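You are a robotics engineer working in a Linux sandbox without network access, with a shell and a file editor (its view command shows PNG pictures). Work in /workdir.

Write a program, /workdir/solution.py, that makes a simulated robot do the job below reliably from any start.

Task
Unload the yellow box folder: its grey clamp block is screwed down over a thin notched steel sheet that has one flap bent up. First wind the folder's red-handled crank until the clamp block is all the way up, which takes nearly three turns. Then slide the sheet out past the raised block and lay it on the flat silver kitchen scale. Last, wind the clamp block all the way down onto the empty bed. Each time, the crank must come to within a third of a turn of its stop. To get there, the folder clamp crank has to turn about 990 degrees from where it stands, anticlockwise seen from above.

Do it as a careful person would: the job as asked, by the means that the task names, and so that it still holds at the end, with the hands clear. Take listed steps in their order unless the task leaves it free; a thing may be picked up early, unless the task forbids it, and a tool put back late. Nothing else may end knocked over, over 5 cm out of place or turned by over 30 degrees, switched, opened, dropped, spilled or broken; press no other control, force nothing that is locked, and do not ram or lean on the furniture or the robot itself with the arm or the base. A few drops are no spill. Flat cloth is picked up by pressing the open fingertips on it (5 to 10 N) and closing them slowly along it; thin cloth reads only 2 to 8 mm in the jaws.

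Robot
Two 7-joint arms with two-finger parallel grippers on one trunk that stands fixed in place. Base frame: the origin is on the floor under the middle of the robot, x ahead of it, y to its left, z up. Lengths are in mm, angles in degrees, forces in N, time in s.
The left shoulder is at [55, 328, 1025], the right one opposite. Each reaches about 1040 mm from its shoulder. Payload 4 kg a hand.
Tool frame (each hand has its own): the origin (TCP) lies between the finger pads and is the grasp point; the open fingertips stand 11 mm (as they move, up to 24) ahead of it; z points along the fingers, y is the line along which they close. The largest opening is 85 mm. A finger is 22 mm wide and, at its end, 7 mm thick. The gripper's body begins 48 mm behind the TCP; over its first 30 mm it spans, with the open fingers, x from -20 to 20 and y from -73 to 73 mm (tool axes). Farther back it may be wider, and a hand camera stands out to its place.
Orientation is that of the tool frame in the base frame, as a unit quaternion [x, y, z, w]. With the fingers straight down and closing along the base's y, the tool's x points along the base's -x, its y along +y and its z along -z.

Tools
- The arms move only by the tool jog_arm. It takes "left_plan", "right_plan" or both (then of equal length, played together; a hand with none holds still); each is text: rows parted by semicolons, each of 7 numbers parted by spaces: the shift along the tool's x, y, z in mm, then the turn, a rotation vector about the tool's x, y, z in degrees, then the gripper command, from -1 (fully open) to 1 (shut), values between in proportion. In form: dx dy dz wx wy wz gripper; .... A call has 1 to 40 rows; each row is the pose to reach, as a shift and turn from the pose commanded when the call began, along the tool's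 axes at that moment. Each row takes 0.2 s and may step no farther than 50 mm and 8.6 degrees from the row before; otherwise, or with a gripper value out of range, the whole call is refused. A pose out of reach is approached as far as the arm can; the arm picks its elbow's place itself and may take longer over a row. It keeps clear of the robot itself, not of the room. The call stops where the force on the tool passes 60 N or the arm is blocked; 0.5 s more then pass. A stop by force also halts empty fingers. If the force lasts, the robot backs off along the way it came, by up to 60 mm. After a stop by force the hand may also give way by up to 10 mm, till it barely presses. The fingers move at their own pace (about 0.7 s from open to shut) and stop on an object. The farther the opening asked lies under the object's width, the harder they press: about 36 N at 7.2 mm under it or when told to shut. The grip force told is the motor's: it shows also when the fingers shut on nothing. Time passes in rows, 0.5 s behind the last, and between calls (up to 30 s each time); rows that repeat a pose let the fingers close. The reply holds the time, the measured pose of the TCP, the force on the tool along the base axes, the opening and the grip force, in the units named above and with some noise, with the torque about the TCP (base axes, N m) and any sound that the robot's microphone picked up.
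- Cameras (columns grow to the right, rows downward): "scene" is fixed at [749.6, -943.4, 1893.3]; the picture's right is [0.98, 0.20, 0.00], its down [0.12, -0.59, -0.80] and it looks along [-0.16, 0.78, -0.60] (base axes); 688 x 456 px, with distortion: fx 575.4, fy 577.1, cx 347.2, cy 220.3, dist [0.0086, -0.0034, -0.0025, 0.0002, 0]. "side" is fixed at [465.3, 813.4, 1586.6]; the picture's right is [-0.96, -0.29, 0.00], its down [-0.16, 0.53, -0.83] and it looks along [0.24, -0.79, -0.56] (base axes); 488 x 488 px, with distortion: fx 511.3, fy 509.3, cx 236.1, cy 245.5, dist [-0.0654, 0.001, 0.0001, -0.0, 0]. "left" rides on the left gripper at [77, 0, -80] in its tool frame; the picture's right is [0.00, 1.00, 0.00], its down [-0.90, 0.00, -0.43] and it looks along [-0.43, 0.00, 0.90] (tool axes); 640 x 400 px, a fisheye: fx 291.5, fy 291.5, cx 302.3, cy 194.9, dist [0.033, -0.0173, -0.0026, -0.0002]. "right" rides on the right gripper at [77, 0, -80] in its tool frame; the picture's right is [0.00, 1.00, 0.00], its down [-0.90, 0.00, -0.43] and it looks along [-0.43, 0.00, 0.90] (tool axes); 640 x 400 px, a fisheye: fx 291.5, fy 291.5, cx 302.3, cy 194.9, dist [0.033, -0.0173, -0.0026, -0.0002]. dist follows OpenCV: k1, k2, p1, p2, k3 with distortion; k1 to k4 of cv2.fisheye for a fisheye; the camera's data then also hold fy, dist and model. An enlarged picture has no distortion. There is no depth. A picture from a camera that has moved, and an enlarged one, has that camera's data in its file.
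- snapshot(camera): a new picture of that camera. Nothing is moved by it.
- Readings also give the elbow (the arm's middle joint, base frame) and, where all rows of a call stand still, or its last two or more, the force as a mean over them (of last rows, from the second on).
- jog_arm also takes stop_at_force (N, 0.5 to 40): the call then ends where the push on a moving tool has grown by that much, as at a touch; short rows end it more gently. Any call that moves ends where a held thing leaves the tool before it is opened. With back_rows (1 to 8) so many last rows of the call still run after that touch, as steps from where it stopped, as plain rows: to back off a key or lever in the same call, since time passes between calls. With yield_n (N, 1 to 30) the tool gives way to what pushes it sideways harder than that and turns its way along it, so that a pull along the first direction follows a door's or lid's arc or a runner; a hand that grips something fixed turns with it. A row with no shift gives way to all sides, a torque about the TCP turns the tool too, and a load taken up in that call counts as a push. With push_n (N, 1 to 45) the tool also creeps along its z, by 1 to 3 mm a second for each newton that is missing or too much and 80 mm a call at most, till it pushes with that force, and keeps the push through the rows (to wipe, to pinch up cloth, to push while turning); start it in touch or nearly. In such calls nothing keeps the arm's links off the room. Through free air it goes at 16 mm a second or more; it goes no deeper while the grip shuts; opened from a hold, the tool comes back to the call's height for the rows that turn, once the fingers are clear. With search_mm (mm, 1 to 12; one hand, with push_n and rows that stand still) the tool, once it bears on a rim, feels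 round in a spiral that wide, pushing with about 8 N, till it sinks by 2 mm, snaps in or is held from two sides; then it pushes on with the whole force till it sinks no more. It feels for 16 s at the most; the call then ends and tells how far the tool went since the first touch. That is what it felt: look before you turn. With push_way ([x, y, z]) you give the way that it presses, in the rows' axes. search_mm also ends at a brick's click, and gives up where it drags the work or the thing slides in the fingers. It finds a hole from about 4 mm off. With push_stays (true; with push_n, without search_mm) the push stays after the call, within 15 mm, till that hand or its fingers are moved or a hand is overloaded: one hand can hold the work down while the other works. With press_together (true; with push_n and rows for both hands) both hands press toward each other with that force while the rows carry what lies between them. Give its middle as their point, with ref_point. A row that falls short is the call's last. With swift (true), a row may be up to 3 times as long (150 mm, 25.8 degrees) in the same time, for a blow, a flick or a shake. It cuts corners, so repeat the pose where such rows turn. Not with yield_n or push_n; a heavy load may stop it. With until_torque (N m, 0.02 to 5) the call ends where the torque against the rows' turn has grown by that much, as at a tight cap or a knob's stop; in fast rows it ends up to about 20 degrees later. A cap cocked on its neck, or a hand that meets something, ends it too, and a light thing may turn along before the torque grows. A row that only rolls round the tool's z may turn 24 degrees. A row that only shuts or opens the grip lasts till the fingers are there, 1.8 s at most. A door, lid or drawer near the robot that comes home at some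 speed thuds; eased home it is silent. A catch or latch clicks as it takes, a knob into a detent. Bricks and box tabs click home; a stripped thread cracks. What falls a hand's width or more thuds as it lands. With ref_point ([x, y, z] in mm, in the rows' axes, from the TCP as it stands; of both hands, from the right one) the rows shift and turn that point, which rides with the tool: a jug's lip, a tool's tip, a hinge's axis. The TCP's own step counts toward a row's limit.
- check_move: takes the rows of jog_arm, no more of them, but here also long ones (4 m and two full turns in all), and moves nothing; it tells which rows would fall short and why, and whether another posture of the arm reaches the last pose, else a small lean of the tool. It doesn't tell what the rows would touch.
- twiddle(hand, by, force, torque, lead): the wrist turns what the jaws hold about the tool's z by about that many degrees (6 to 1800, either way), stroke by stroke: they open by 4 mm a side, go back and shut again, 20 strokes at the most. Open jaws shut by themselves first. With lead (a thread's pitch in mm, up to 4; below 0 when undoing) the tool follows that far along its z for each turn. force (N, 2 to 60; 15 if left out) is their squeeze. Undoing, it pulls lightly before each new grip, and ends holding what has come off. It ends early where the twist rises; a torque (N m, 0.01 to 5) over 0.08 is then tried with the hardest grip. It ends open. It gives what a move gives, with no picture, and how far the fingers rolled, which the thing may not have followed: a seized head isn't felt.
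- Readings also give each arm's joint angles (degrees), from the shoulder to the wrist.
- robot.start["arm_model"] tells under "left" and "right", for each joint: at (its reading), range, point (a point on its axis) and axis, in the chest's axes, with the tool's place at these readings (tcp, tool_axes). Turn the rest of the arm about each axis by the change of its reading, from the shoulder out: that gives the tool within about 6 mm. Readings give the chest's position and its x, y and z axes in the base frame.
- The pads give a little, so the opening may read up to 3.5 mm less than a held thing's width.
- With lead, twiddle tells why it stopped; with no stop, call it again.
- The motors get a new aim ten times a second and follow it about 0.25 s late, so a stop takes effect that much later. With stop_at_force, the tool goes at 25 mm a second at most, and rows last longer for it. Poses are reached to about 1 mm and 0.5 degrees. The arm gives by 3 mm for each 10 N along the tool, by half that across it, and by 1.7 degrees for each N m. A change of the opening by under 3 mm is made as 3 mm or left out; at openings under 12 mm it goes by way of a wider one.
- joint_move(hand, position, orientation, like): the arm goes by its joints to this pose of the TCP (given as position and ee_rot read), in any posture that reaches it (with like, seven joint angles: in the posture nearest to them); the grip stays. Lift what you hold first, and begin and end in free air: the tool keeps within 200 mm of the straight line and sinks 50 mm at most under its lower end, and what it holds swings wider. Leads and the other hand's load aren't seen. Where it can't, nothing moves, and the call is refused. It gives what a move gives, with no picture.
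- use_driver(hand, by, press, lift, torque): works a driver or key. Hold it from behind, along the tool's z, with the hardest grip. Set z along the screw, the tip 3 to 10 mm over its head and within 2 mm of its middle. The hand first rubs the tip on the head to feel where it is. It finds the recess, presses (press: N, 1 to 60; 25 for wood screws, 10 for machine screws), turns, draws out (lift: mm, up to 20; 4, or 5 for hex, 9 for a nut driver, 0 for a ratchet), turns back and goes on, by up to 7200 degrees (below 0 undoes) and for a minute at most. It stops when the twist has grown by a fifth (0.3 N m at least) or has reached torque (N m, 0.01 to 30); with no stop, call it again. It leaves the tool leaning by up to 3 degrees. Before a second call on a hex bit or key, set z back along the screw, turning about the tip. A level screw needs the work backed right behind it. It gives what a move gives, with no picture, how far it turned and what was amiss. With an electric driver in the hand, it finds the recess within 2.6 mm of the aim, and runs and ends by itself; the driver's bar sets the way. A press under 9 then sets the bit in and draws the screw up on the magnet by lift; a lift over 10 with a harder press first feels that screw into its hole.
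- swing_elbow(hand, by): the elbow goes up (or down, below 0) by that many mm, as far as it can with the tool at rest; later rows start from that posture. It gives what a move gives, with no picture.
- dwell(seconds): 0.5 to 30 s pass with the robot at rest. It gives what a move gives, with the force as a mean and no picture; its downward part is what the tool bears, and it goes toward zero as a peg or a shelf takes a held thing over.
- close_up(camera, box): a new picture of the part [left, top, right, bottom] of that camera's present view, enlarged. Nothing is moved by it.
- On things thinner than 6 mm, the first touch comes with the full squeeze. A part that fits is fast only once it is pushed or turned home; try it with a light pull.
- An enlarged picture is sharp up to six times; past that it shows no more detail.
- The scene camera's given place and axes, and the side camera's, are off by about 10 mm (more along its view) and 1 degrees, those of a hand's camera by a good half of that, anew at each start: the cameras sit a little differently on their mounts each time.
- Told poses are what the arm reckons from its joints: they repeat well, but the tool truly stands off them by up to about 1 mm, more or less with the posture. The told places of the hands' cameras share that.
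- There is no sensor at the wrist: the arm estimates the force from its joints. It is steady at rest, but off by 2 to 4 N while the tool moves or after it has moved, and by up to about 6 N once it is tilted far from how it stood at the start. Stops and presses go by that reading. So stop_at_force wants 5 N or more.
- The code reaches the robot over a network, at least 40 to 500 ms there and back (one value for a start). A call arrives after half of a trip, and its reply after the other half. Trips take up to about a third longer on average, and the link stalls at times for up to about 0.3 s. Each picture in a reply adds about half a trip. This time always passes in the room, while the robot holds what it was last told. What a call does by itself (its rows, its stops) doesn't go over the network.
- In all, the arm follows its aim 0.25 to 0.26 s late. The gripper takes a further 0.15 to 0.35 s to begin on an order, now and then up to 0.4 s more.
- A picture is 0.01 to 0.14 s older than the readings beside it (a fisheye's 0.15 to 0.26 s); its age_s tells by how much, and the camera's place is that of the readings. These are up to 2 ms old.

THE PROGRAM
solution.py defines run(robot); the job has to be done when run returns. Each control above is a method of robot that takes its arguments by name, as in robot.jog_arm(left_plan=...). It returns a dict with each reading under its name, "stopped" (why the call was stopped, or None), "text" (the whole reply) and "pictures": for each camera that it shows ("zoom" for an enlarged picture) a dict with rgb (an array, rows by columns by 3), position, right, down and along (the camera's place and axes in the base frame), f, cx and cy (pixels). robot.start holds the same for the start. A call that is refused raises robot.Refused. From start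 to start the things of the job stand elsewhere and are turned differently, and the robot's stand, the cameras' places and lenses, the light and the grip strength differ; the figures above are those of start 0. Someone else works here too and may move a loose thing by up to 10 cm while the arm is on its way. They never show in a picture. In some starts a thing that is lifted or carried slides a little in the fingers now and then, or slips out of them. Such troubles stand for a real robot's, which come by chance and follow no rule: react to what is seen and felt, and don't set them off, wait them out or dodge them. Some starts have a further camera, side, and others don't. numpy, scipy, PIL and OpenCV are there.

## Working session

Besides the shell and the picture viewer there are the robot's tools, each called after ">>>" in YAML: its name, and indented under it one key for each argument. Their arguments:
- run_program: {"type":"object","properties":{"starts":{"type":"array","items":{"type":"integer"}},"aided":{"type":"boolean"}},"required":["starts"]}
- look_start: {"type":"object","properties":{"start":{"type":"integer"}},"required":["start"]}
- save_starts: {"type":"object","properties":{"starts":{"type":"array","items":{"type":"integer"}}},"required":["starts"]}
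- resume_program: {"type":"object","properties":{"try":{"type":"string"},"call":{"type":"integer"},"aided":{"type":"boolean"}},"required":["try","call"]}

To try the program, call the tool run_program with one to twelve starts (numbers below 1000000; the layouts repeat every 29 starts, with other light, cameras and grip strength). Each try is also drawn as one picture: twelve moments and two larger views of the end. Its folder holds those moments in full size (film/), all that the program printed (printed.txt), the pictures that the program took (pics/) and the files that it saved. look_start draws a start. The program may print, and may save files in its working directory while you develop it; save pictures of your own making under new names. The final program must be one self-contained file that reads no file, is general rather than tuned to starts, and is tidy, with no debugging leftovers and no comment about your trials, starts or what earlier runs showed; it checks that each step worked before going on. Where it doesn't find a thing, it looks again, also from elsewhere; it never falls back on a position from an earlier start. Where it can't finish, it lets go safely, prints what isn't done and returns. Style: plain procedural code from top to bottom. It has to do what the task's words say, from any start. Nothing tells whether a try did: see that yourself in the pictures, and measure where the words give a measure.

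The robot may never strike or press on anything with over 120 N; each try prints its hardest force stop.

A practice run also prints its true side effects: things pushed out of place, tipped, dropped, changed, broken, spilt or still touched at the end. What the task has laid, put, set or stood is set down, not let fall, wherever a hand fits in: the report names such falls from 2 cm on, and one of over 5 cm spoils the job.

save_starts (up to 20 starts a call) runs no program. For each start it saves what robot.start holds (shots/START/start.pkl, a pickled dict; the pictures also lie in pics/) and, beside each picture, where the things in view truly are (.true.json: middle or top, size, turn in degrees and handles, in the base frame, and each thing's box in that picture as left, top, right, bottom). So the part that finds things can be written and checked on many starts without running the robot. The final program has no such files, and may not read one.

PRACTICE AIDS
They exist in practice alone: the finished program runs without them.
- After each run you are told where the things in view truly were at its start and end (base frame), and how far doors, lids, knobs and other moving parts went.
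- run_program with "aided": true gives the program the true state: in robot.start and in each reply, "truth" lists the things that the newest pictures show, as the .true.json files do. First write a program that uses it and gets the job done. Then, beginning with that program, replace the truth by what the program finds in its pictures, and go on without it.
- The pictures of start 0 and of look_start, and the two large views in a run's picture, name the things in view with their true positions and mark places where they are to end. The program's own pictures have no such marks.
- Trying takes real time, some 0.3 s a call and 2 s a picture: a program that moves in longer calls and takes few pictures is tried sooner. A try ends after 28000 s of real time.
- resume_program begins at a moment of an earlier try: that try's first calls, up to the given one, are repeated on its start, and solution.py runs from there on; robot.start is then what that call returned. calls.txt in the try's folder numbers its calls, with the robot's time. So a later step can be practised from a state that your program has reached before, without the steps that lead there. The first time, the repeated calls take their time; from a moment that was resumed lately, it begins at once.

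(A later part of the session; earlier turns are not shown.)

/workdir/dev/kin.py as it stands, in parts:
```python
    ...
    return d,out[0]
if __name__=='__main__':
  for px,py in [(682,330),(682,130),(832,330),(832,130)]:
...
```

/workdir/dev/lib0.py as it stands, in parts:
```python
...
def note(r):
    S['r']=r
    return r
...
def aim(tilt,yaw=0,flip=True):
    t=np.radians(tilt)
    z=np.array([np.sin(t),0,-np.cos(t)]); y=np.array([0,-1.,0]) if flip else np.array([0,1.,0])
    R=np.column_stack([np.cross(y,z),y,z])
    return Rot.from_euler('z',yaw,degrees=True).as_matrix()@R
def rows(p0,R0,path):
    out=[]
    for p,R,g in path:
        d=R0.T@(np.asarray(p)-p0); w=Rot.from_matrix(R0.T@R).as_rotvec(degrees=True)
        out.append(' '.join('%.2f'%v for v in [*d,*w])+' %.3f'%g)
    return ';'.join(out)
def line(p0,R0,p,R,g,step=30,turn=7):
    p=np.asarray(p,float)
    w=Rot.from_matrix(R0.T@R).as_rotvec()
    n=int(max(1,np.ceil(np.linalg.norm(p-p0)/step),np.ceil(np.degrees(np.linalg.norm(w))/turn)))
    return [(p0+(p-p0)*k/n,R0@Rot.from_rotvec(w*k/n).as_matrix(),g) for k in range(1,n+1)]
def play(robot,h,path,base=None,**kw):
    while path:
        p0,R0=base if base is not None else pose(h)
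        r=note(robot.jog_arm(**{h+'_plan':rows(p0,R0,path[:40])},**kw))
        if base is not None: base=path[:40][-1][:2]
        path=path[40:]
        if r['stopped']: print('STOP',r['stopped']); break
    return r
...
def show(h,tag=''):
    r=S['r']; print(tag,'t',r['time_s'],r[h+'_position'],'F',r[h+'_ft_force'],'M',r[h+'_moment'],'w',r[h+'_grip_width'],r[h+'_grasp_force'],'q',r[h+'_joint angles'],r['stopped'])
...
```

```bash
cd /workdir; paste runs/008_start287/log.txt runs/008_start380/log.txt; cat runs/007_start380/printed.txt; grep -l STOP runs/007*/printed.txt; sed -n 16,22p runs/007_start101/calls.txt
```

```text
--- A 12 off 7 per 10	--- A 12 off 7 per 10
150 lag -6 d 19 rad -4 tan -6 w 22.8 g 36 	150 lag -5 d 19 rad 3 tan -5 w 22.8 g 30 
300 lag -7 d -4 rad -0 tan -9 w 23.2 g 36 	300 lag -3 d -2 rad -6 tan -6 w 23.3 g 30 
450 lag -3 d 8 rad -3 tan -8 w 22.8 g 36 	450 lag -5 d 12 rad 2 tan -5 w 23.3 g 30 
600 lag -5 d 9 rad 0 tan -9 w 22.8 g 37 	600 lag -4 d 9 rad -1 tan -8 w 22.8 g 30 
750 lag -4 d -4 rad 5 tan -10 w 23.2 g 36 	750 lag -6 d -1 rad 3 tan -8 w 23.3 g 30 
900 lag -11 d 20 rad 4 tan -11 w 22.8 g 37 	900 lag -4 d 19 rad 1 tan -8 w 23.3 g 30 
960 lag -7 d 7 rad 1 tan -8 w 22.8 g 37 	960 lag -3 d 9 rad -2 tan -7 w 22.8 g 30 
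--- A 12 off 7 per 10	--- A 12 off 7 per 10
803 lag 4 d 4 rad -0 tan 7 w 22.8 g 36 	806 lag 4 d 6 rad 2 tan 6 w 22.8 g 30 
653 lag 4 d 4 rad 0 tan 7 w 22.8 g 37 	656 lag 3 d 2 rad 2 tan 6 w 22.8 g 30 
503 lag 5 d 16 rad 3 tan 7 w 22.8 g 36 	506 lag 5 d 18 rad 2 tan 5 w 22.8 g 30 
353 lag 9 d -7 rad 4 tan 9 w 23.2 g 35 	356 lag 4 d -7 rad 5 tan 5 w 23.3 g 29 
203 lag 4 d 19 rad -3 tan 6 w 22.8 g 37 	206 lag 4 d 19 rad -1 tan 6 w 22.8 g 30 
53 lag 4 d -0 rad -3 tan 8 w 22.8 g 36 	56 lag 3 d -0 rad 0 tan 6 w 23.3 g 29 
-60 lag 11 d 1 rad 11 tan 26 w 22.8 g 37 	-60 lag 10 d 1 rad 10 tan 22 w 22.8 g 30 
--- A 10 off 7 per 10	--- A 10 off 7 per 10
100 lag -4 d 12 rad -3 tan -9 w 22.8 g 36 	100 lag -6 d 16 rad 1 tan -7 w 22.8 g 30 
250 lag -8 d 4 rad 1 tan -9 w 22.8 g 37 	250 lag -5 d 6 rad -2 tan -7 w 23.3 g 30 
400 lag -3 d 0 rad 4 tan -8 w 23.2 g 36 	400 lag -6 d 5 rad -1 tan -6 w 22.8 g 30 
550 lag -6 d 17 rad 6 tan -7 w 22.8 g 37 	550 lag -6 d 16 rad 4 tan -10 w 22.8 g 29 
700 lag -11 d -9 rad 9 tan -10 w 23.2 g 36 	700 lag -10 d -6 rad 8 tan -9 w 23.3 g 29 
850 lag -6 d 17 rad -2 tan -8 w 22.8 g 36 	850 lag -7 d 21 rad 3 tan -6 w 22.8 g 30 
960 lag -6 d 8 rad 0 tan -10 w 22.8 g 37 	960 lag -5 d 7 rad -1 tan -6 w 22.8 g 29 
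--- A 10 off 7 per 10	--- A 10 off 7 per 10
803 lag 5 d 4 rad -1 tan 9 w 22.8 g 36 	804 lag 4 d 5 rad -1 tan 6 w 22.8 g 30 
653 lag 5 d 6 rad 2 tan 6 w 22.8 g 37 	654 lag 6 d 5 rad 0 tan 6 w 23.3 g 30 
503 lag 4 d 15 rad 2 tan 7 w 22.8 g 36 	504 lag 2 d 16 rad 2 tan 3 w 22.8 g 30 
353 lag 9 d -7 rad 8 tan 9 w 23.2 g 36 	354 lag 6 d -6 rad 8 tan 3 w 23.3 g 28 
203 lag 7 d 20 rad 1 tan 8 w 22.8 g 37 	204 lag 8 d 23 rad 2 tan 5 w 22.8 g 30 
53 lag 5 d -0 rad -2 tan 7 w 22.8 g 36 	54 lag 4 d 0 rad -1 tan 5 w 23.3 g 30 
-60 lag 11 d 3 rad 11 tan 23 w 22.8 g 37 	-60 lag 10 d 3 rad 8 tan 19 w 22.8 g 30 
runs/007_start287/printed.txt
16 27.4 s snapshot
17 34.6 s jog_arm
18 41.8 s jog_arm
19 49.0 s jog_arm
20 50.7 s jog_arm
21 52.0 s jog_arm
22 52.2 s snapshot
```

```bash
cd /workdir; cat > dev/e6.py <<'E'
def run(robot):
    note(robot.start)
    c=np.array([832,130,1122.]); h='left'
    yaw=np.degrees(np.arctan2(c[1]-330,c[0]-60))*0.5
    R=aim(55,yaw); fw=np.array([np.cos(np.radians(yaw)),np.sin(np.radians(yaw)),0])
    def at(a):
        u=np.array([np.cos(np.radians(a)),np.sin(np.radians(a)),0])
        return np.array([c[0],c[1],1191.+8*a/360])+73*u+fw*(12*(u@fw)-3)
    show(h); a=660; st=330
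    path=[(at(a+k*st/33),R,1) for k in range(1,34)]
    r=robot.check_move(left_plan=rows(at(a),R,path)); print(r['text'][:600]); print([k for k in r])
    r=play(robot,h,path,base=(at(a),R)); print([l for l in r['text'].split('\n') if 'right' not in l and 'chest' not in l]); print([k for k in r if 'right' not in k and 'left' not in k])
E
cat dev/lib0.py dev/e6.py > solution.py
```

```text
(no output)
```

>>> resume_program:
  try: "runs/007_start380"
  call: 18
  aided: true

```text
start 380: the program ran to its end; ended at 43 s after 2 calls; force stops 0; side effects: brake screw is still touched; picture: runs/009_start380/film.png
truly, at the start (base frame, mm): folder clamp crank middle [869.0, 130.0, 1141.0], turned to 90.0 degrees (shut 0.0, open 1080.0); notched steel blank middle [780.0, 130.0, 961.0], turned 90.0 degrees; kitchen scale middle [810.0, -330.0, 869.0], turned 0.0 degrees; folder apron lever middle [690.0, 130.0, 942.0], turned to -0.0 degrees (shut 0.0, open 93.0); long flap middle [702.0, 130.0, 961.0], turned to 0.0 degrees (shut 0.0, open 90.0); end flap middle [780.0, 220.0, 984.0], turned to 90.0 degrees (shut 0.0, open 90.0)
truly, at the end (base frame, mm): folder clamp crank middle [857.0, 102.0, 1156.0], turned to 761.5 degrees (shut 0.0, open 1080.0); notched steel blank middle [780.0, 130.0, 960.0], turned 90.0 degrees; kitchen scale middle [810.0, -330.0, 869.0], turned 0.0 degrees; folder clamp finger middle [828.0, 130.0, 1004.0], slid to 16.9 (shut 0.0, open 24.0); long flap middle [859.0, 130.0, 962.0], turned to 3.2 degrees (shut 0.0, open 90.0); end flap middle [780.0, 17.0, 961.0], turned to 1.0 degrees (shut 0.0, open 90.0); end flap middle [780.0, 220.0, 984.0], turned to 90.0 degrees (shut 0.0, open 90.0);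 long flap middle [702.0, 130.0, 960.0], turned to -0.0 degrees (shut 0.0, open 90.0); folder apron lever middle [690.0, 130.0, 942.0], turned to -0.0 degrees (shut 0.0, open 93.0)
truly, parts that move: folder clamp crank turns from 0 (shut) to 1080 (open) degrees: 90 at the start, 90 to 761.5 on the way, 761.5 at the end; folder apron lever turns from 0 (shut) to 93 (open) degrees: -0 at the start, -0 to -0 on the way, -0 at the end; long flap turns from 0 (shut) to 90 (open) degrees: 0 at the start, 0 to 0 on the way, 0 at the end; end flap turns from 0 (shut) to 90 (open) degrees: 90 at the start, 90 to 90 on the way, 90 at the end; long flap turns from 0 (shut) to 90 (open) degrees: 0 at the start, 0 to 0 on the way, -0 at the end; end flap turns from 0 (shut) to 90 (open) degrees: 1 at the start, 1 to 1 on the way, 1 at the end; folder clamp finger slides from 0 (shut) to 24 (open) mm: 2 at the start, 2 to 16.9 on the way, 16.9 at the end; end flap turns from 0 (shut) to 90 (open) degrees: 90 at the start, 90 to 90 on the way, 90 at the end
 t 41.9 [869.9, 62.0, 1204.1] F [-6.4, -0.4, -4.3] M [-0.16, -0.41, 0.24] w 23.3 28.9 q [-142.4, -59.5, -82.1, 31.8, 95.0, -65.2, -173.7] None
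left hand would fall short: row 3 (row 3: joint 7 at its end (1 is at the shoulder); short by 15.0 mm and 0.0 degrees; another posture of the arm reaches the last pose)
['stopped', 'text', 'left hand would fall short', 'truth', 'pictures']
['time_s: 43.1', 'left_position: [890.3, 73.1, 1204.3]', 'left_ee_rot: [0.886, -0.058, 0.459, 0.031]', 'left_ft_force: [-3.2, -6.6, -2.4]', 'left_moment: [0.07, -0.13, 0.51]', 'left_grip_width: 22.8', 'left_grasp_force: 29.0', 'left_joint angles: [-148.0, -59.2, -86.7, 24.3, 97.5, -64.5, -176.5]', 'left_elbow: [363.0, 126.9, 1235.0]', 'left hand out of reach, approached as far as the arm can: row 3 (row 3: joint 7 at its end (1 is at the shoulder); short by 15.0 mm and 0.0 degrees)', "left joints allow a turn about the tool's z of: [350.0, 0.0]"]
['stopped', 'text', 'time_s', 'chest position', 'chest axes', 'truth', 'pictures']
```

```bash
cd /workdir; cat > dev/vm.py <<'E'
import pickle,sys,numpy as np,cv2
def mont(ims,cols,out,labels=None,maxw=1920):
    h=max(i.shape[0] for i in ims); w=max(i.shape[1] for i in ims)
    W=np.zeros((h*((len(ims)+cols-1)//cols),w*cols,3),np.uint8)
    for k,i in enumerate(ims):
        i=np.ascontiguousarray(i).copy()
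        if i.ndim==2: i=np.dstack([i]*3)
        if labels: cv2.putText(i,str(labels[k]),(4,16),0,0.55,(0,255,0),1)
        W[(k//cols)*h:(k//cols)*h+i.shape[0],(k%cols)*w:(k%cols)*w+i.shape[1]]=i
    if W.shape[1]>maxw: W=cv2.resize(W,None,fx=maxw/W.shape[1],fy=maxw/W.shape[1],interpolation=cv2.INTER_AREA)
    cv2.imwrite(out,W[:,:,::-1])
if __name__=='__main__':
    V=pickle.load(open(sys.argv[1],'rb')); ks=sys.argv[2:]
    mont([V[k]['pic']['rgb'] for k in ks],3,'/workdir/pics/a.png',ks)
E
python3 dev/vm.py runs/007_start256/views.pkl g1 g2 f1 f2 f3 s0 s1 s2 s3 held0 held2 held4 held5 p1 p2
```

```text
(no output)
```

View /workdir/pics/a.png

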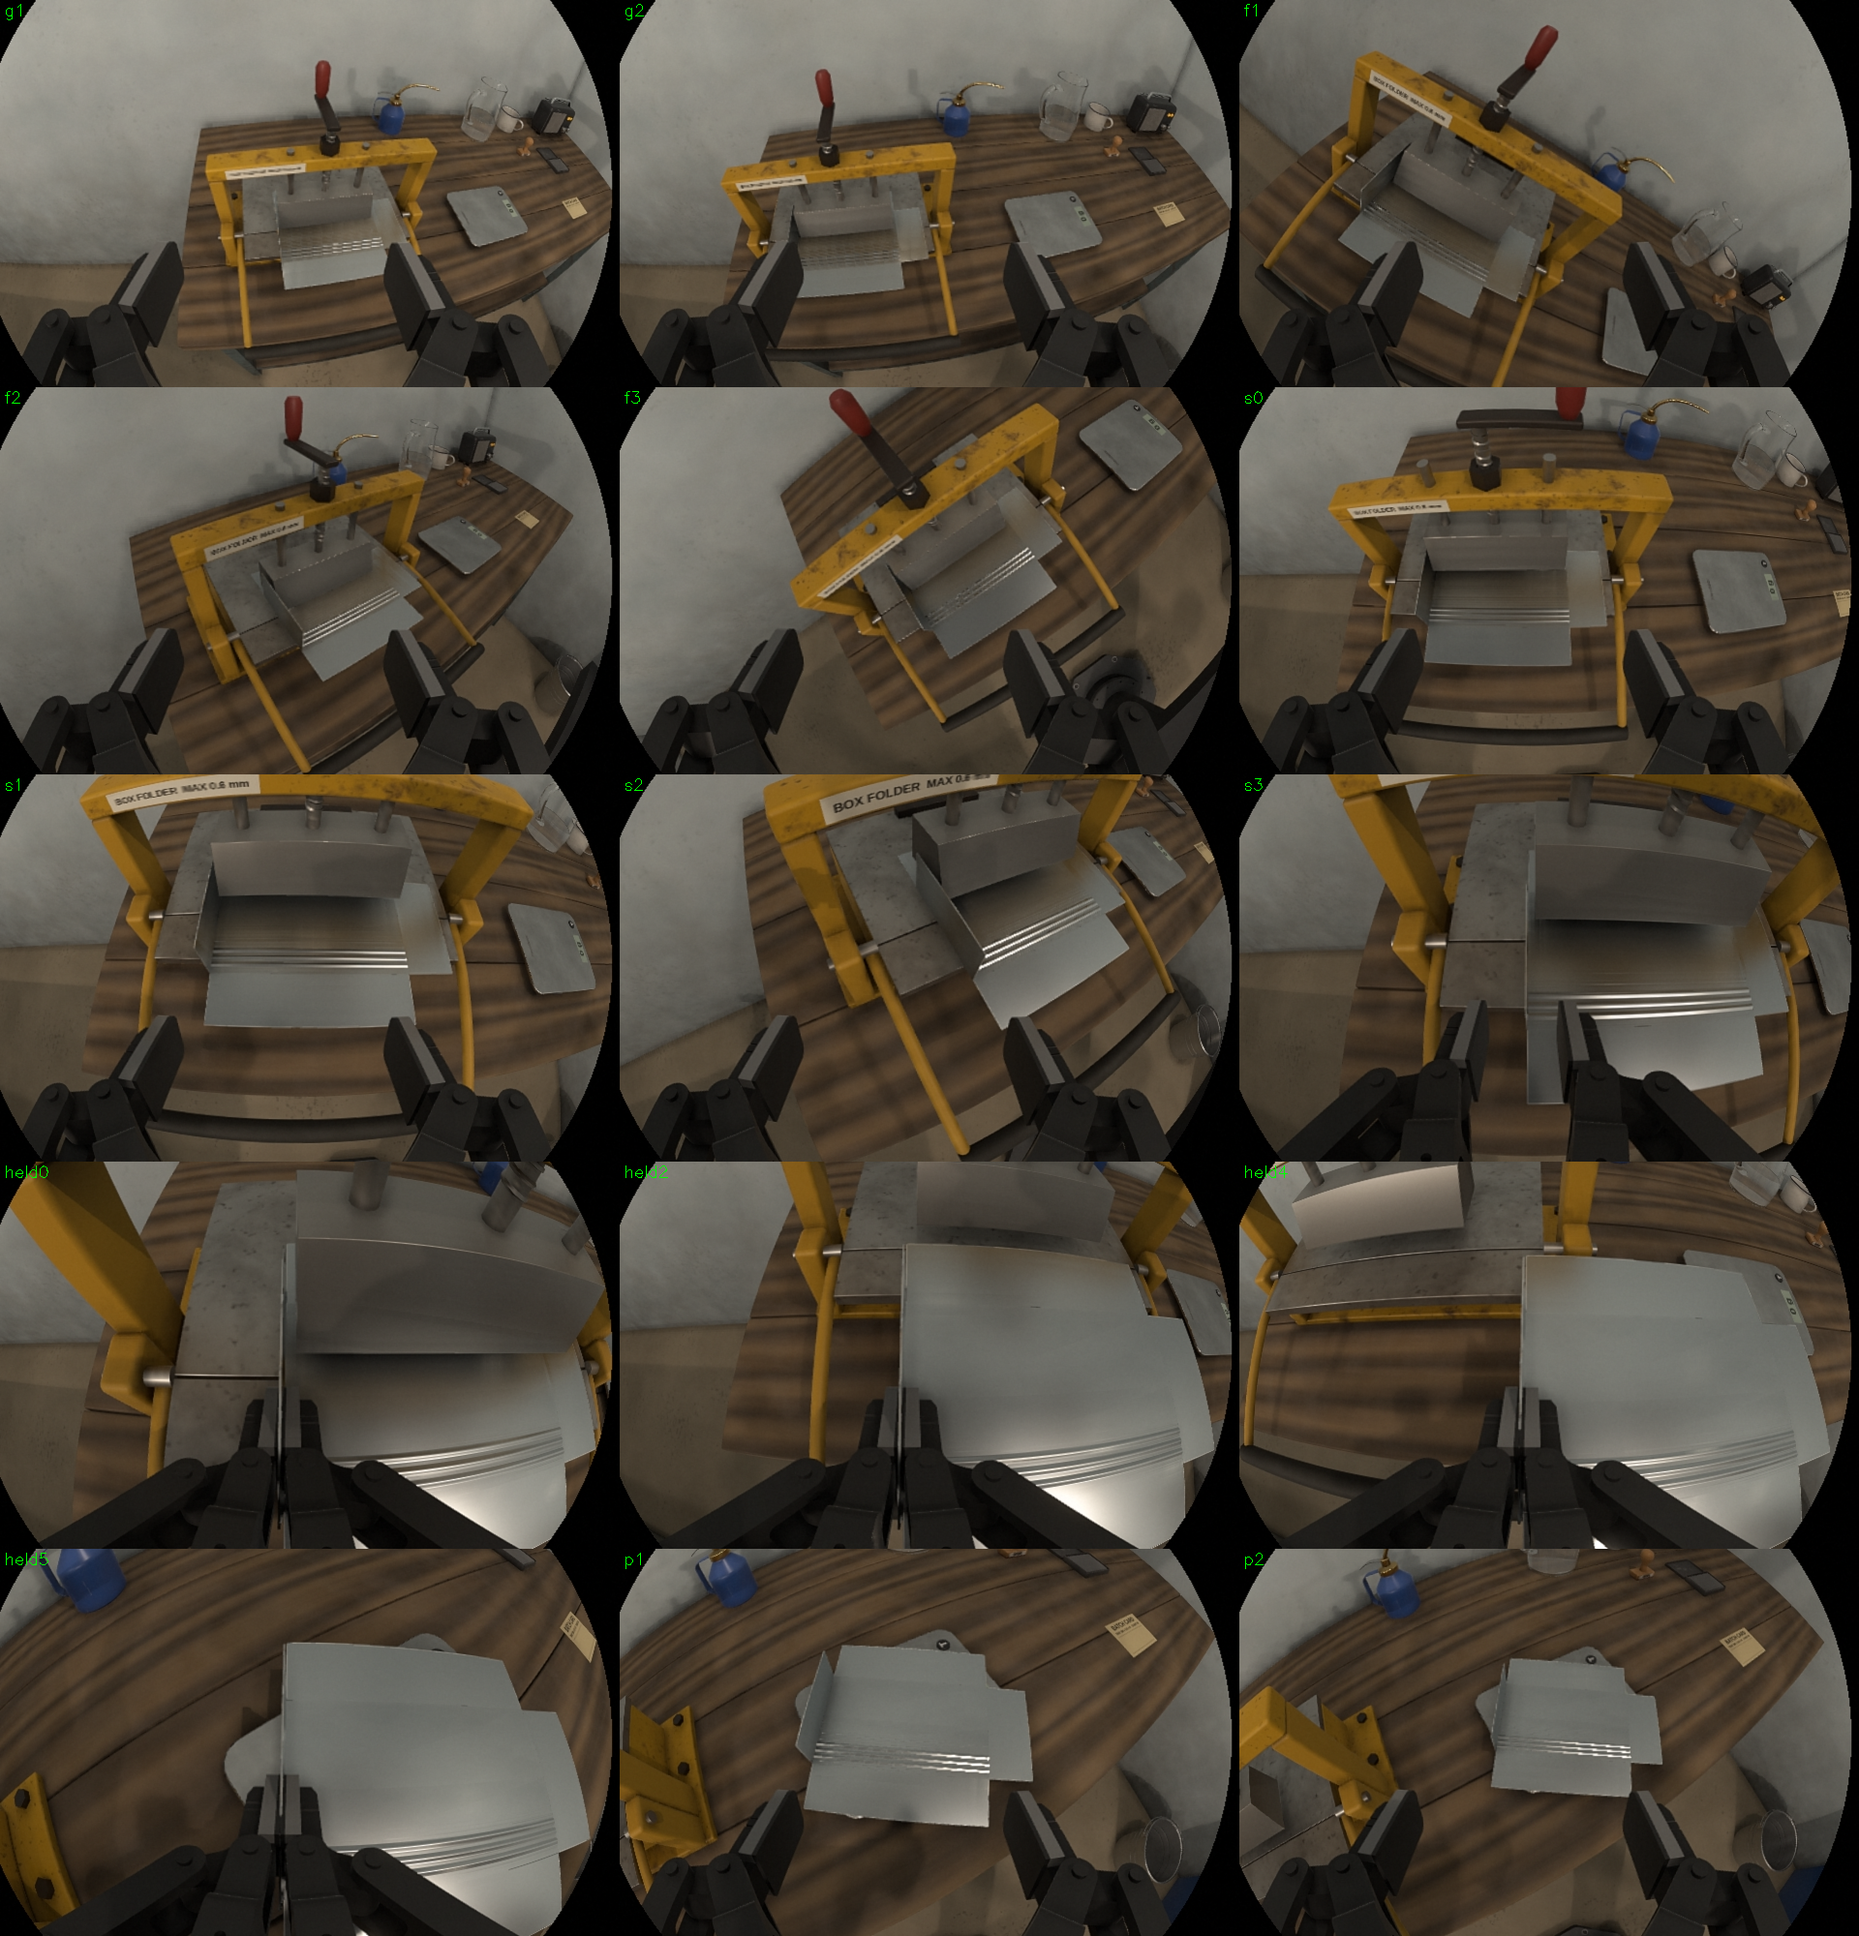

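```bash
cd /workdir; cat > dev/vis.py <<'E'
import cv2
import numpy as np
from scipy.optimize import least_squares
from scipy.spatial.transform import Rotation

X, Y, Z = np.eye(3)


# ---------------------------------------------------------------- geometry
# A pose is a pair (position in mm, rotation matrix).

def unit(v):
    return v / np.maximum(np.linalg.norm(v, axis=-1, keepdims=True), 1e-9)


def turn(degrees):
    """Rotation matrix (or several) for a rotation vector in degrees."""
    return Rotation.from_rotvec(np.radians(degrees)).as_matrix()


def turn_of(rotation):
    """Rotation vector, in degrees, of a rotation matrix."""
    return np.degrees(Rotation.from_matrix(rotation).as_rotvec())


def heading(v):
    return np.degrees(np.arctan2(v[1], v[0]))


def wrap(degrees):
    return (degrees + 180) % 360 - 180


def place(pose, points):
    return np.asarray(points, float) @ pose[1].T + pose[0]


def chain(a, b):
    return place(a, b[0]), a[1] @ b[1]


def inverse(pose):
    return -pose[1].T @ pose[0], pose[1].T


def nudge(pose, d):
    """The pose shifted by d[:3] and turned by d[3:6] in its own axes."""
    return chain(pose, (d[:3], turn(d[3:6])))


# ---------------------------------------------------------------- outlines
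# An outline is an array of samples along edges. Each holds a point, the edge's direction,
# the outward normals of the two faces that meet there and (first entry) the edge's radius.

def edge(a, b, face1, face2, radius=0.0, spacing=8.0):
    a, b = np.array(a, float), np.array(b, float)
    count = max(1, int(np.linalg.norm(b - a) / spacing))
    return np.array([[a + (b - a) * (k + 0.5) / count, unit(b - a), face1, face2, [radius, 0, 0]]
                     for k in range(count)])


def rod(a, b, radius, spacing=8.0):
    """Both flanks of a round bar."""
    across = unit(np.cross(np.subtract(b, a), X + 0.01 * Y)) if abs(a[0] - b[0]) < 1 else Y
    across = Y if abs(across @ Y) > 0.5 else across
    return np.concatenate([edge(a, b, s * across, s * across, radius, spacing) for s in (1, -1)])


def block(low, high, radius, axes=(0, 1, 2)):
    """The rounded edges of a box that run along the given axes."""
    low, high = np.array(low, float) + radius, np.array(high, float) - radius
    edges = []
    for axis in axes:
        i, j = (axis + 1) % 3, (axis + 2) % 3
        for si in (-1, 1):
            for sj in (-1, 1):
                a = low.copy()
                a[i], a[j] = (high if si > 0 else low)[i], (high if sj > 0 else low)[j]
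                b = a.copy()
                b[axis] = high[axis]
                edges.append(edge(a, b, si * np.eye(3)[i], sj * np.eye(3)[j], radius))
    return np.concatenate(edges)


def rim(corners, normal=Z):
    """The edges of a thin plate, along corners that run anticlockwise about its normal."""
    corners = np.array(corners, float)
    outs = unit(np.cross(np.diff(corners, axis=0), normal))
    return np.concatenate([edge(a, b, out, out) for a, b, out in zip(corners, corners[1:], outs)])


def project(view, points, mount=None):
    """Pixel places of base-frame points; mount corrects the camera's told pose."""
    eye, axes = view['pose'] if mount is None else nudge(view['pose'], mount)
    c = (points - eye) @ axes
    k = view['dist']
    depth = np.maximum(c[..., 2], 1e-3)
    x, y = c[..., 0] / depth, c[..., 1] / depth
    r2 = np.minimum(x * x + y * y, 1e6)
    if view['fisheye']:
        r = np.sqrt(r2) + 1e-9
        t = np.arctan(r)
        t2 = t * t
        gain = t * (1 + t2 * (k[0] + t2 * (k[1] + t2 * (k[2] + t2 * k[3])))) / r
        u, v = x * gain, y * gain
    else:
        r2 = np.minimum(r2, 2.0)
        gain = 1 + r2 * (k[0] + r2 * (k[1] + r2 * k[4]))
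        u = x * gain + 2 * k[2] * x * y + k[3] * (r2 + 2 * x * x)
        v = y * gain + 2 * k[3] * x * y + k[2] * (r2 + 2 * y * y)
    return np.stack([u, v], -1) * view['focal'] + view['centre']


def ray(view, pixel):
    """Base-frame direction in which the camera sees a pixel."""
    k = np.array([[view['focal'][0], 0, view['centre'][0]], [0, view['focal'][1], view['centre'][1]], [0, 0, 1]])
    undo = cv2.fisheye.undistortPoints if view['fisheye'] else cv2.undistortPoints
    x, y = undo(np.array([[pixel]], float), k, view['dist'])[0, 0]
    return view['pose'][1] @ unit(np.array([x, y, 1.0]))


def sample(image, pixels):
    """Image values at pixel places given as an array (rows, columns, 2)."""
    pixels = np.clip(pixels, -10, 5000).astype(np.float32)
    return cv2.remap(image, pixels[..., 0], pixels[..., 1], cv2.INTER_LINEAR, borderValue=0)


def make_view(picture, tool=None, opening=85.0):
    """A picture's camera model, colour measures and the mask of what the gripper leaves free."""
    view = {'pose': (np.array(picture['position'], float),
                     Rotation.from_matrix(np.column_stack([picture[k] for k in ('right', 'down', 'along')])).as_matrix()),
            'focal': np.array([picture['f'], picture.get('fy', picture['f'])]),
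            'centre': np.array([picture['cx'], picture['cy']]),
            'dist': np.array(picture.get('dist', np.zeros(5)), float),
            'fisheye': picture.get('model') == 'fisheye', 'rgb': picture['rgb']}
    r, g, b = cv2.split(cv2.GaussianBlur(np.asarray(picture['rgb'], np.float32), (0, 0), 0.8))
    total = r + g + b + 20
    view['yellow'] = (np.minimum(r, g) - b) / total
    view['red'] = (r - np.maximum(g, b)) / total
    view['grey'] = (b - r) / total
    view['light'] = np.log(total)
    free = np.zeros(total.shape, np.uint8)
    free[3:-3, 3:-3] = 1
    if view['fisheye']:
        rows, columns = np.indices(total.shape)
        free[np.hypot(columns - view['centre'][0], rows - view['centre'][1]) > 1.09 * view['focal'][0]] = 0
    if tool is not None:
        half = opening / 2
        for side in (1, -1):
            for part in ([(half - 2, 26 - half / 4), (half + 10, 26 - half / 4), (half - 2, -25), (half + 20, -25)],
                         [(half - 2, -15), (half + 28, -15), (0, -55), (75, -55)]):
                corners = [(x, side * y, z) for y, z in part for x in (-13, 15)]
                hull = cv2.convexHull(project(view, place(tool, corners)).astype(np.int32))
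                cv2.fillConvexPoly(free, hull, 0)
        free = cv2.erode(free, np.ones((15, 15), np.uint8))
    view['free'] = free.astype(np.float32)
    return view


def silhouette(view, outline, pose, mount=None):
    """The outline's visible samples: points in its own frame, their pixels and outward image normals."""
    eye = place(inverse(pose), (view['pose'] if mount is None else nudge(view['pose'], mount))[0])
    point, along, face1, face2 = outline[:, 0], outline[:, 1], outline[:, 2], outline[:, 3]
    out = unit(np.cross(along, point - eye))
    out *= np.where(np.sum(out * (face1 + face2), 1) < 0, -1, 1)[:, None]
    point = point + out * outline[:, 4, :1]
    pixel = project(view, place(pose, point), mount)
    tangent = unit(project(view, place(pose, point + along), mount) - pixel)
    normal = tangent[:, ::-1] * [1, -1]
    normal *= np.sign(np.sum(normal * (project(view, place(pose, point + out), mount) - pixel), 1))[:, None]
    seen = (np.minimum(np.sum(out * face1, 1), np.sum(out * face2, 1)) > 0.02) & (sample(view['free'], pixel[None])[0] > 0.99)
    return point[seen], pixel[seen], normal[seen], np.flatnonzero(seen)


def match_edges(view, colour, pixel, normal, reach):
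    """For each sample: how far out along its normal the picture's edge lies, and whether there is one."""
    steps = np.arange(-reach - 2, reach + 2.1, 0.5)
    places = pixel[:, None] + normal[:, None] * steps[None, :, None]
    along = normal[:, None, ::-1] * [1, -1]

    def drop(name):
        profile = sum(sample(view[name], places + along * k) for k in (-1.5, 0, 1.5)) / 3
        return profile[:, :-6] - profile[:, 6:]

    if colour == 'grey':
        strength = np.hypot(np.maximum(drop('grey'), 0) / 0.04, drop('light') / 0.14)
    else:
        strength = drop(colour) / 0.06
    steps = steps[3:-3]
    best = np.argmax(strength[:, 1:-1] * np.exp(-0.5 * (steps[1:-1] / reach) ** 2), 1) + 1
    before, peak, after = (strength[np.arange(len(best)), best + k] for k in (-1, 0, 1))
    shift = np.clip(0.5 * (after - before) / np.maximum(2 * peak - before - after, 1e-6), -1, 1)
    return steps[best] + 0.5 * shift, peak > 1
E
cat > dev/dim.py <<'E'
import sys,pickle,glob; sys.path.insert(0,'/workdir/dev')
from vis import *; from vm import mont
def load(d):
    V=pickle.load(open(d+'/views.pkl','rb')); out={}
    for k,v in V.items():
        out[k]=make_view(v['pic'],None if k.startswith('scene') else v['pose'],v['w']); out[k]['truth']={t['name']:t for t in v['truth']}; out[k]['tool']=v['pose']
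    return out
def draw(view,items,mount=None,z=2):
    im=cv2.resize(view['rgb'],None,fx=z,fy=z,interpolation=cv2.INTER_CUBIC); m=cv2.resize(view['free'],None,fx=z,fy=z)<0.5
    im[m]=im[m]*0.7+np.array([0,0,60])
    for ol,pose in items:
        _,px,n,_=silhouette(view,ol,pose,mount)
        for p,q in zip(px,n):
            p=(p+0.5)*z-0.5; cv2.line(im,tuple(int(round(v)) for v in p),tuple(int(round(v)) for v in p+q*4),(0,255,255),1); cv2.circle(im,tuple(int(round(v)) for v in p),1,(255,0,255),-1)
    return im
D0=dict(bx=18,by=190,bz0=132,bz1=162,px0=-18,px1=18,py0=162,py1=186,ly=150,lz0=-5,lz1=-33,lr=6,hr=12,hz0=200,hz1=255,sw=90,sx=-153,ex=-107,ey=-136)
def models(d):
    beam=block([-d['bx'],-d['by'],d['bz0']],[d['bx'],d['by'],d['bz1']],3)
    posts=[block([d['px0'],min(s*d['py0'],s*d['py1']),25],[d['px1'],max(s*d['py0'],s*d['py1']),125],3,(2,)) for s in (1,-1)]
    lev=[rod([-90,s*d['ly'],d['lz0']],[-230,s*d['ly'],d['lz1']],d['lr']) for s in (1,-1)]
    h=rod([73,0,215],[73,0,245],d['hr'],4)
    sh=rim([[-110,d['sw'],1],[d['sx'],d['sw'],1],[d['sx'],-d['sw'],1],[d['ex'],-d['sw'],1],[d['ex'],d['ey'],1],[-92,d['ey'],1]])
    return [('yellow',np.concatenate([beam,*posts,*lev])),('red',h),('grey',sh)]
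if __name__=='__main__':
    V=load('runs/007_start256'); pose=(np.array([732,230,960.]),np.eye(3))
    mont([draw(V[k],[(m,pose) for c,m in models(D0)],z=1.5) for k in ('g1','f1','f2','f3')],2,'pics/a.png')
E
python3 dev/dim.py
```

```text
(no output)
```

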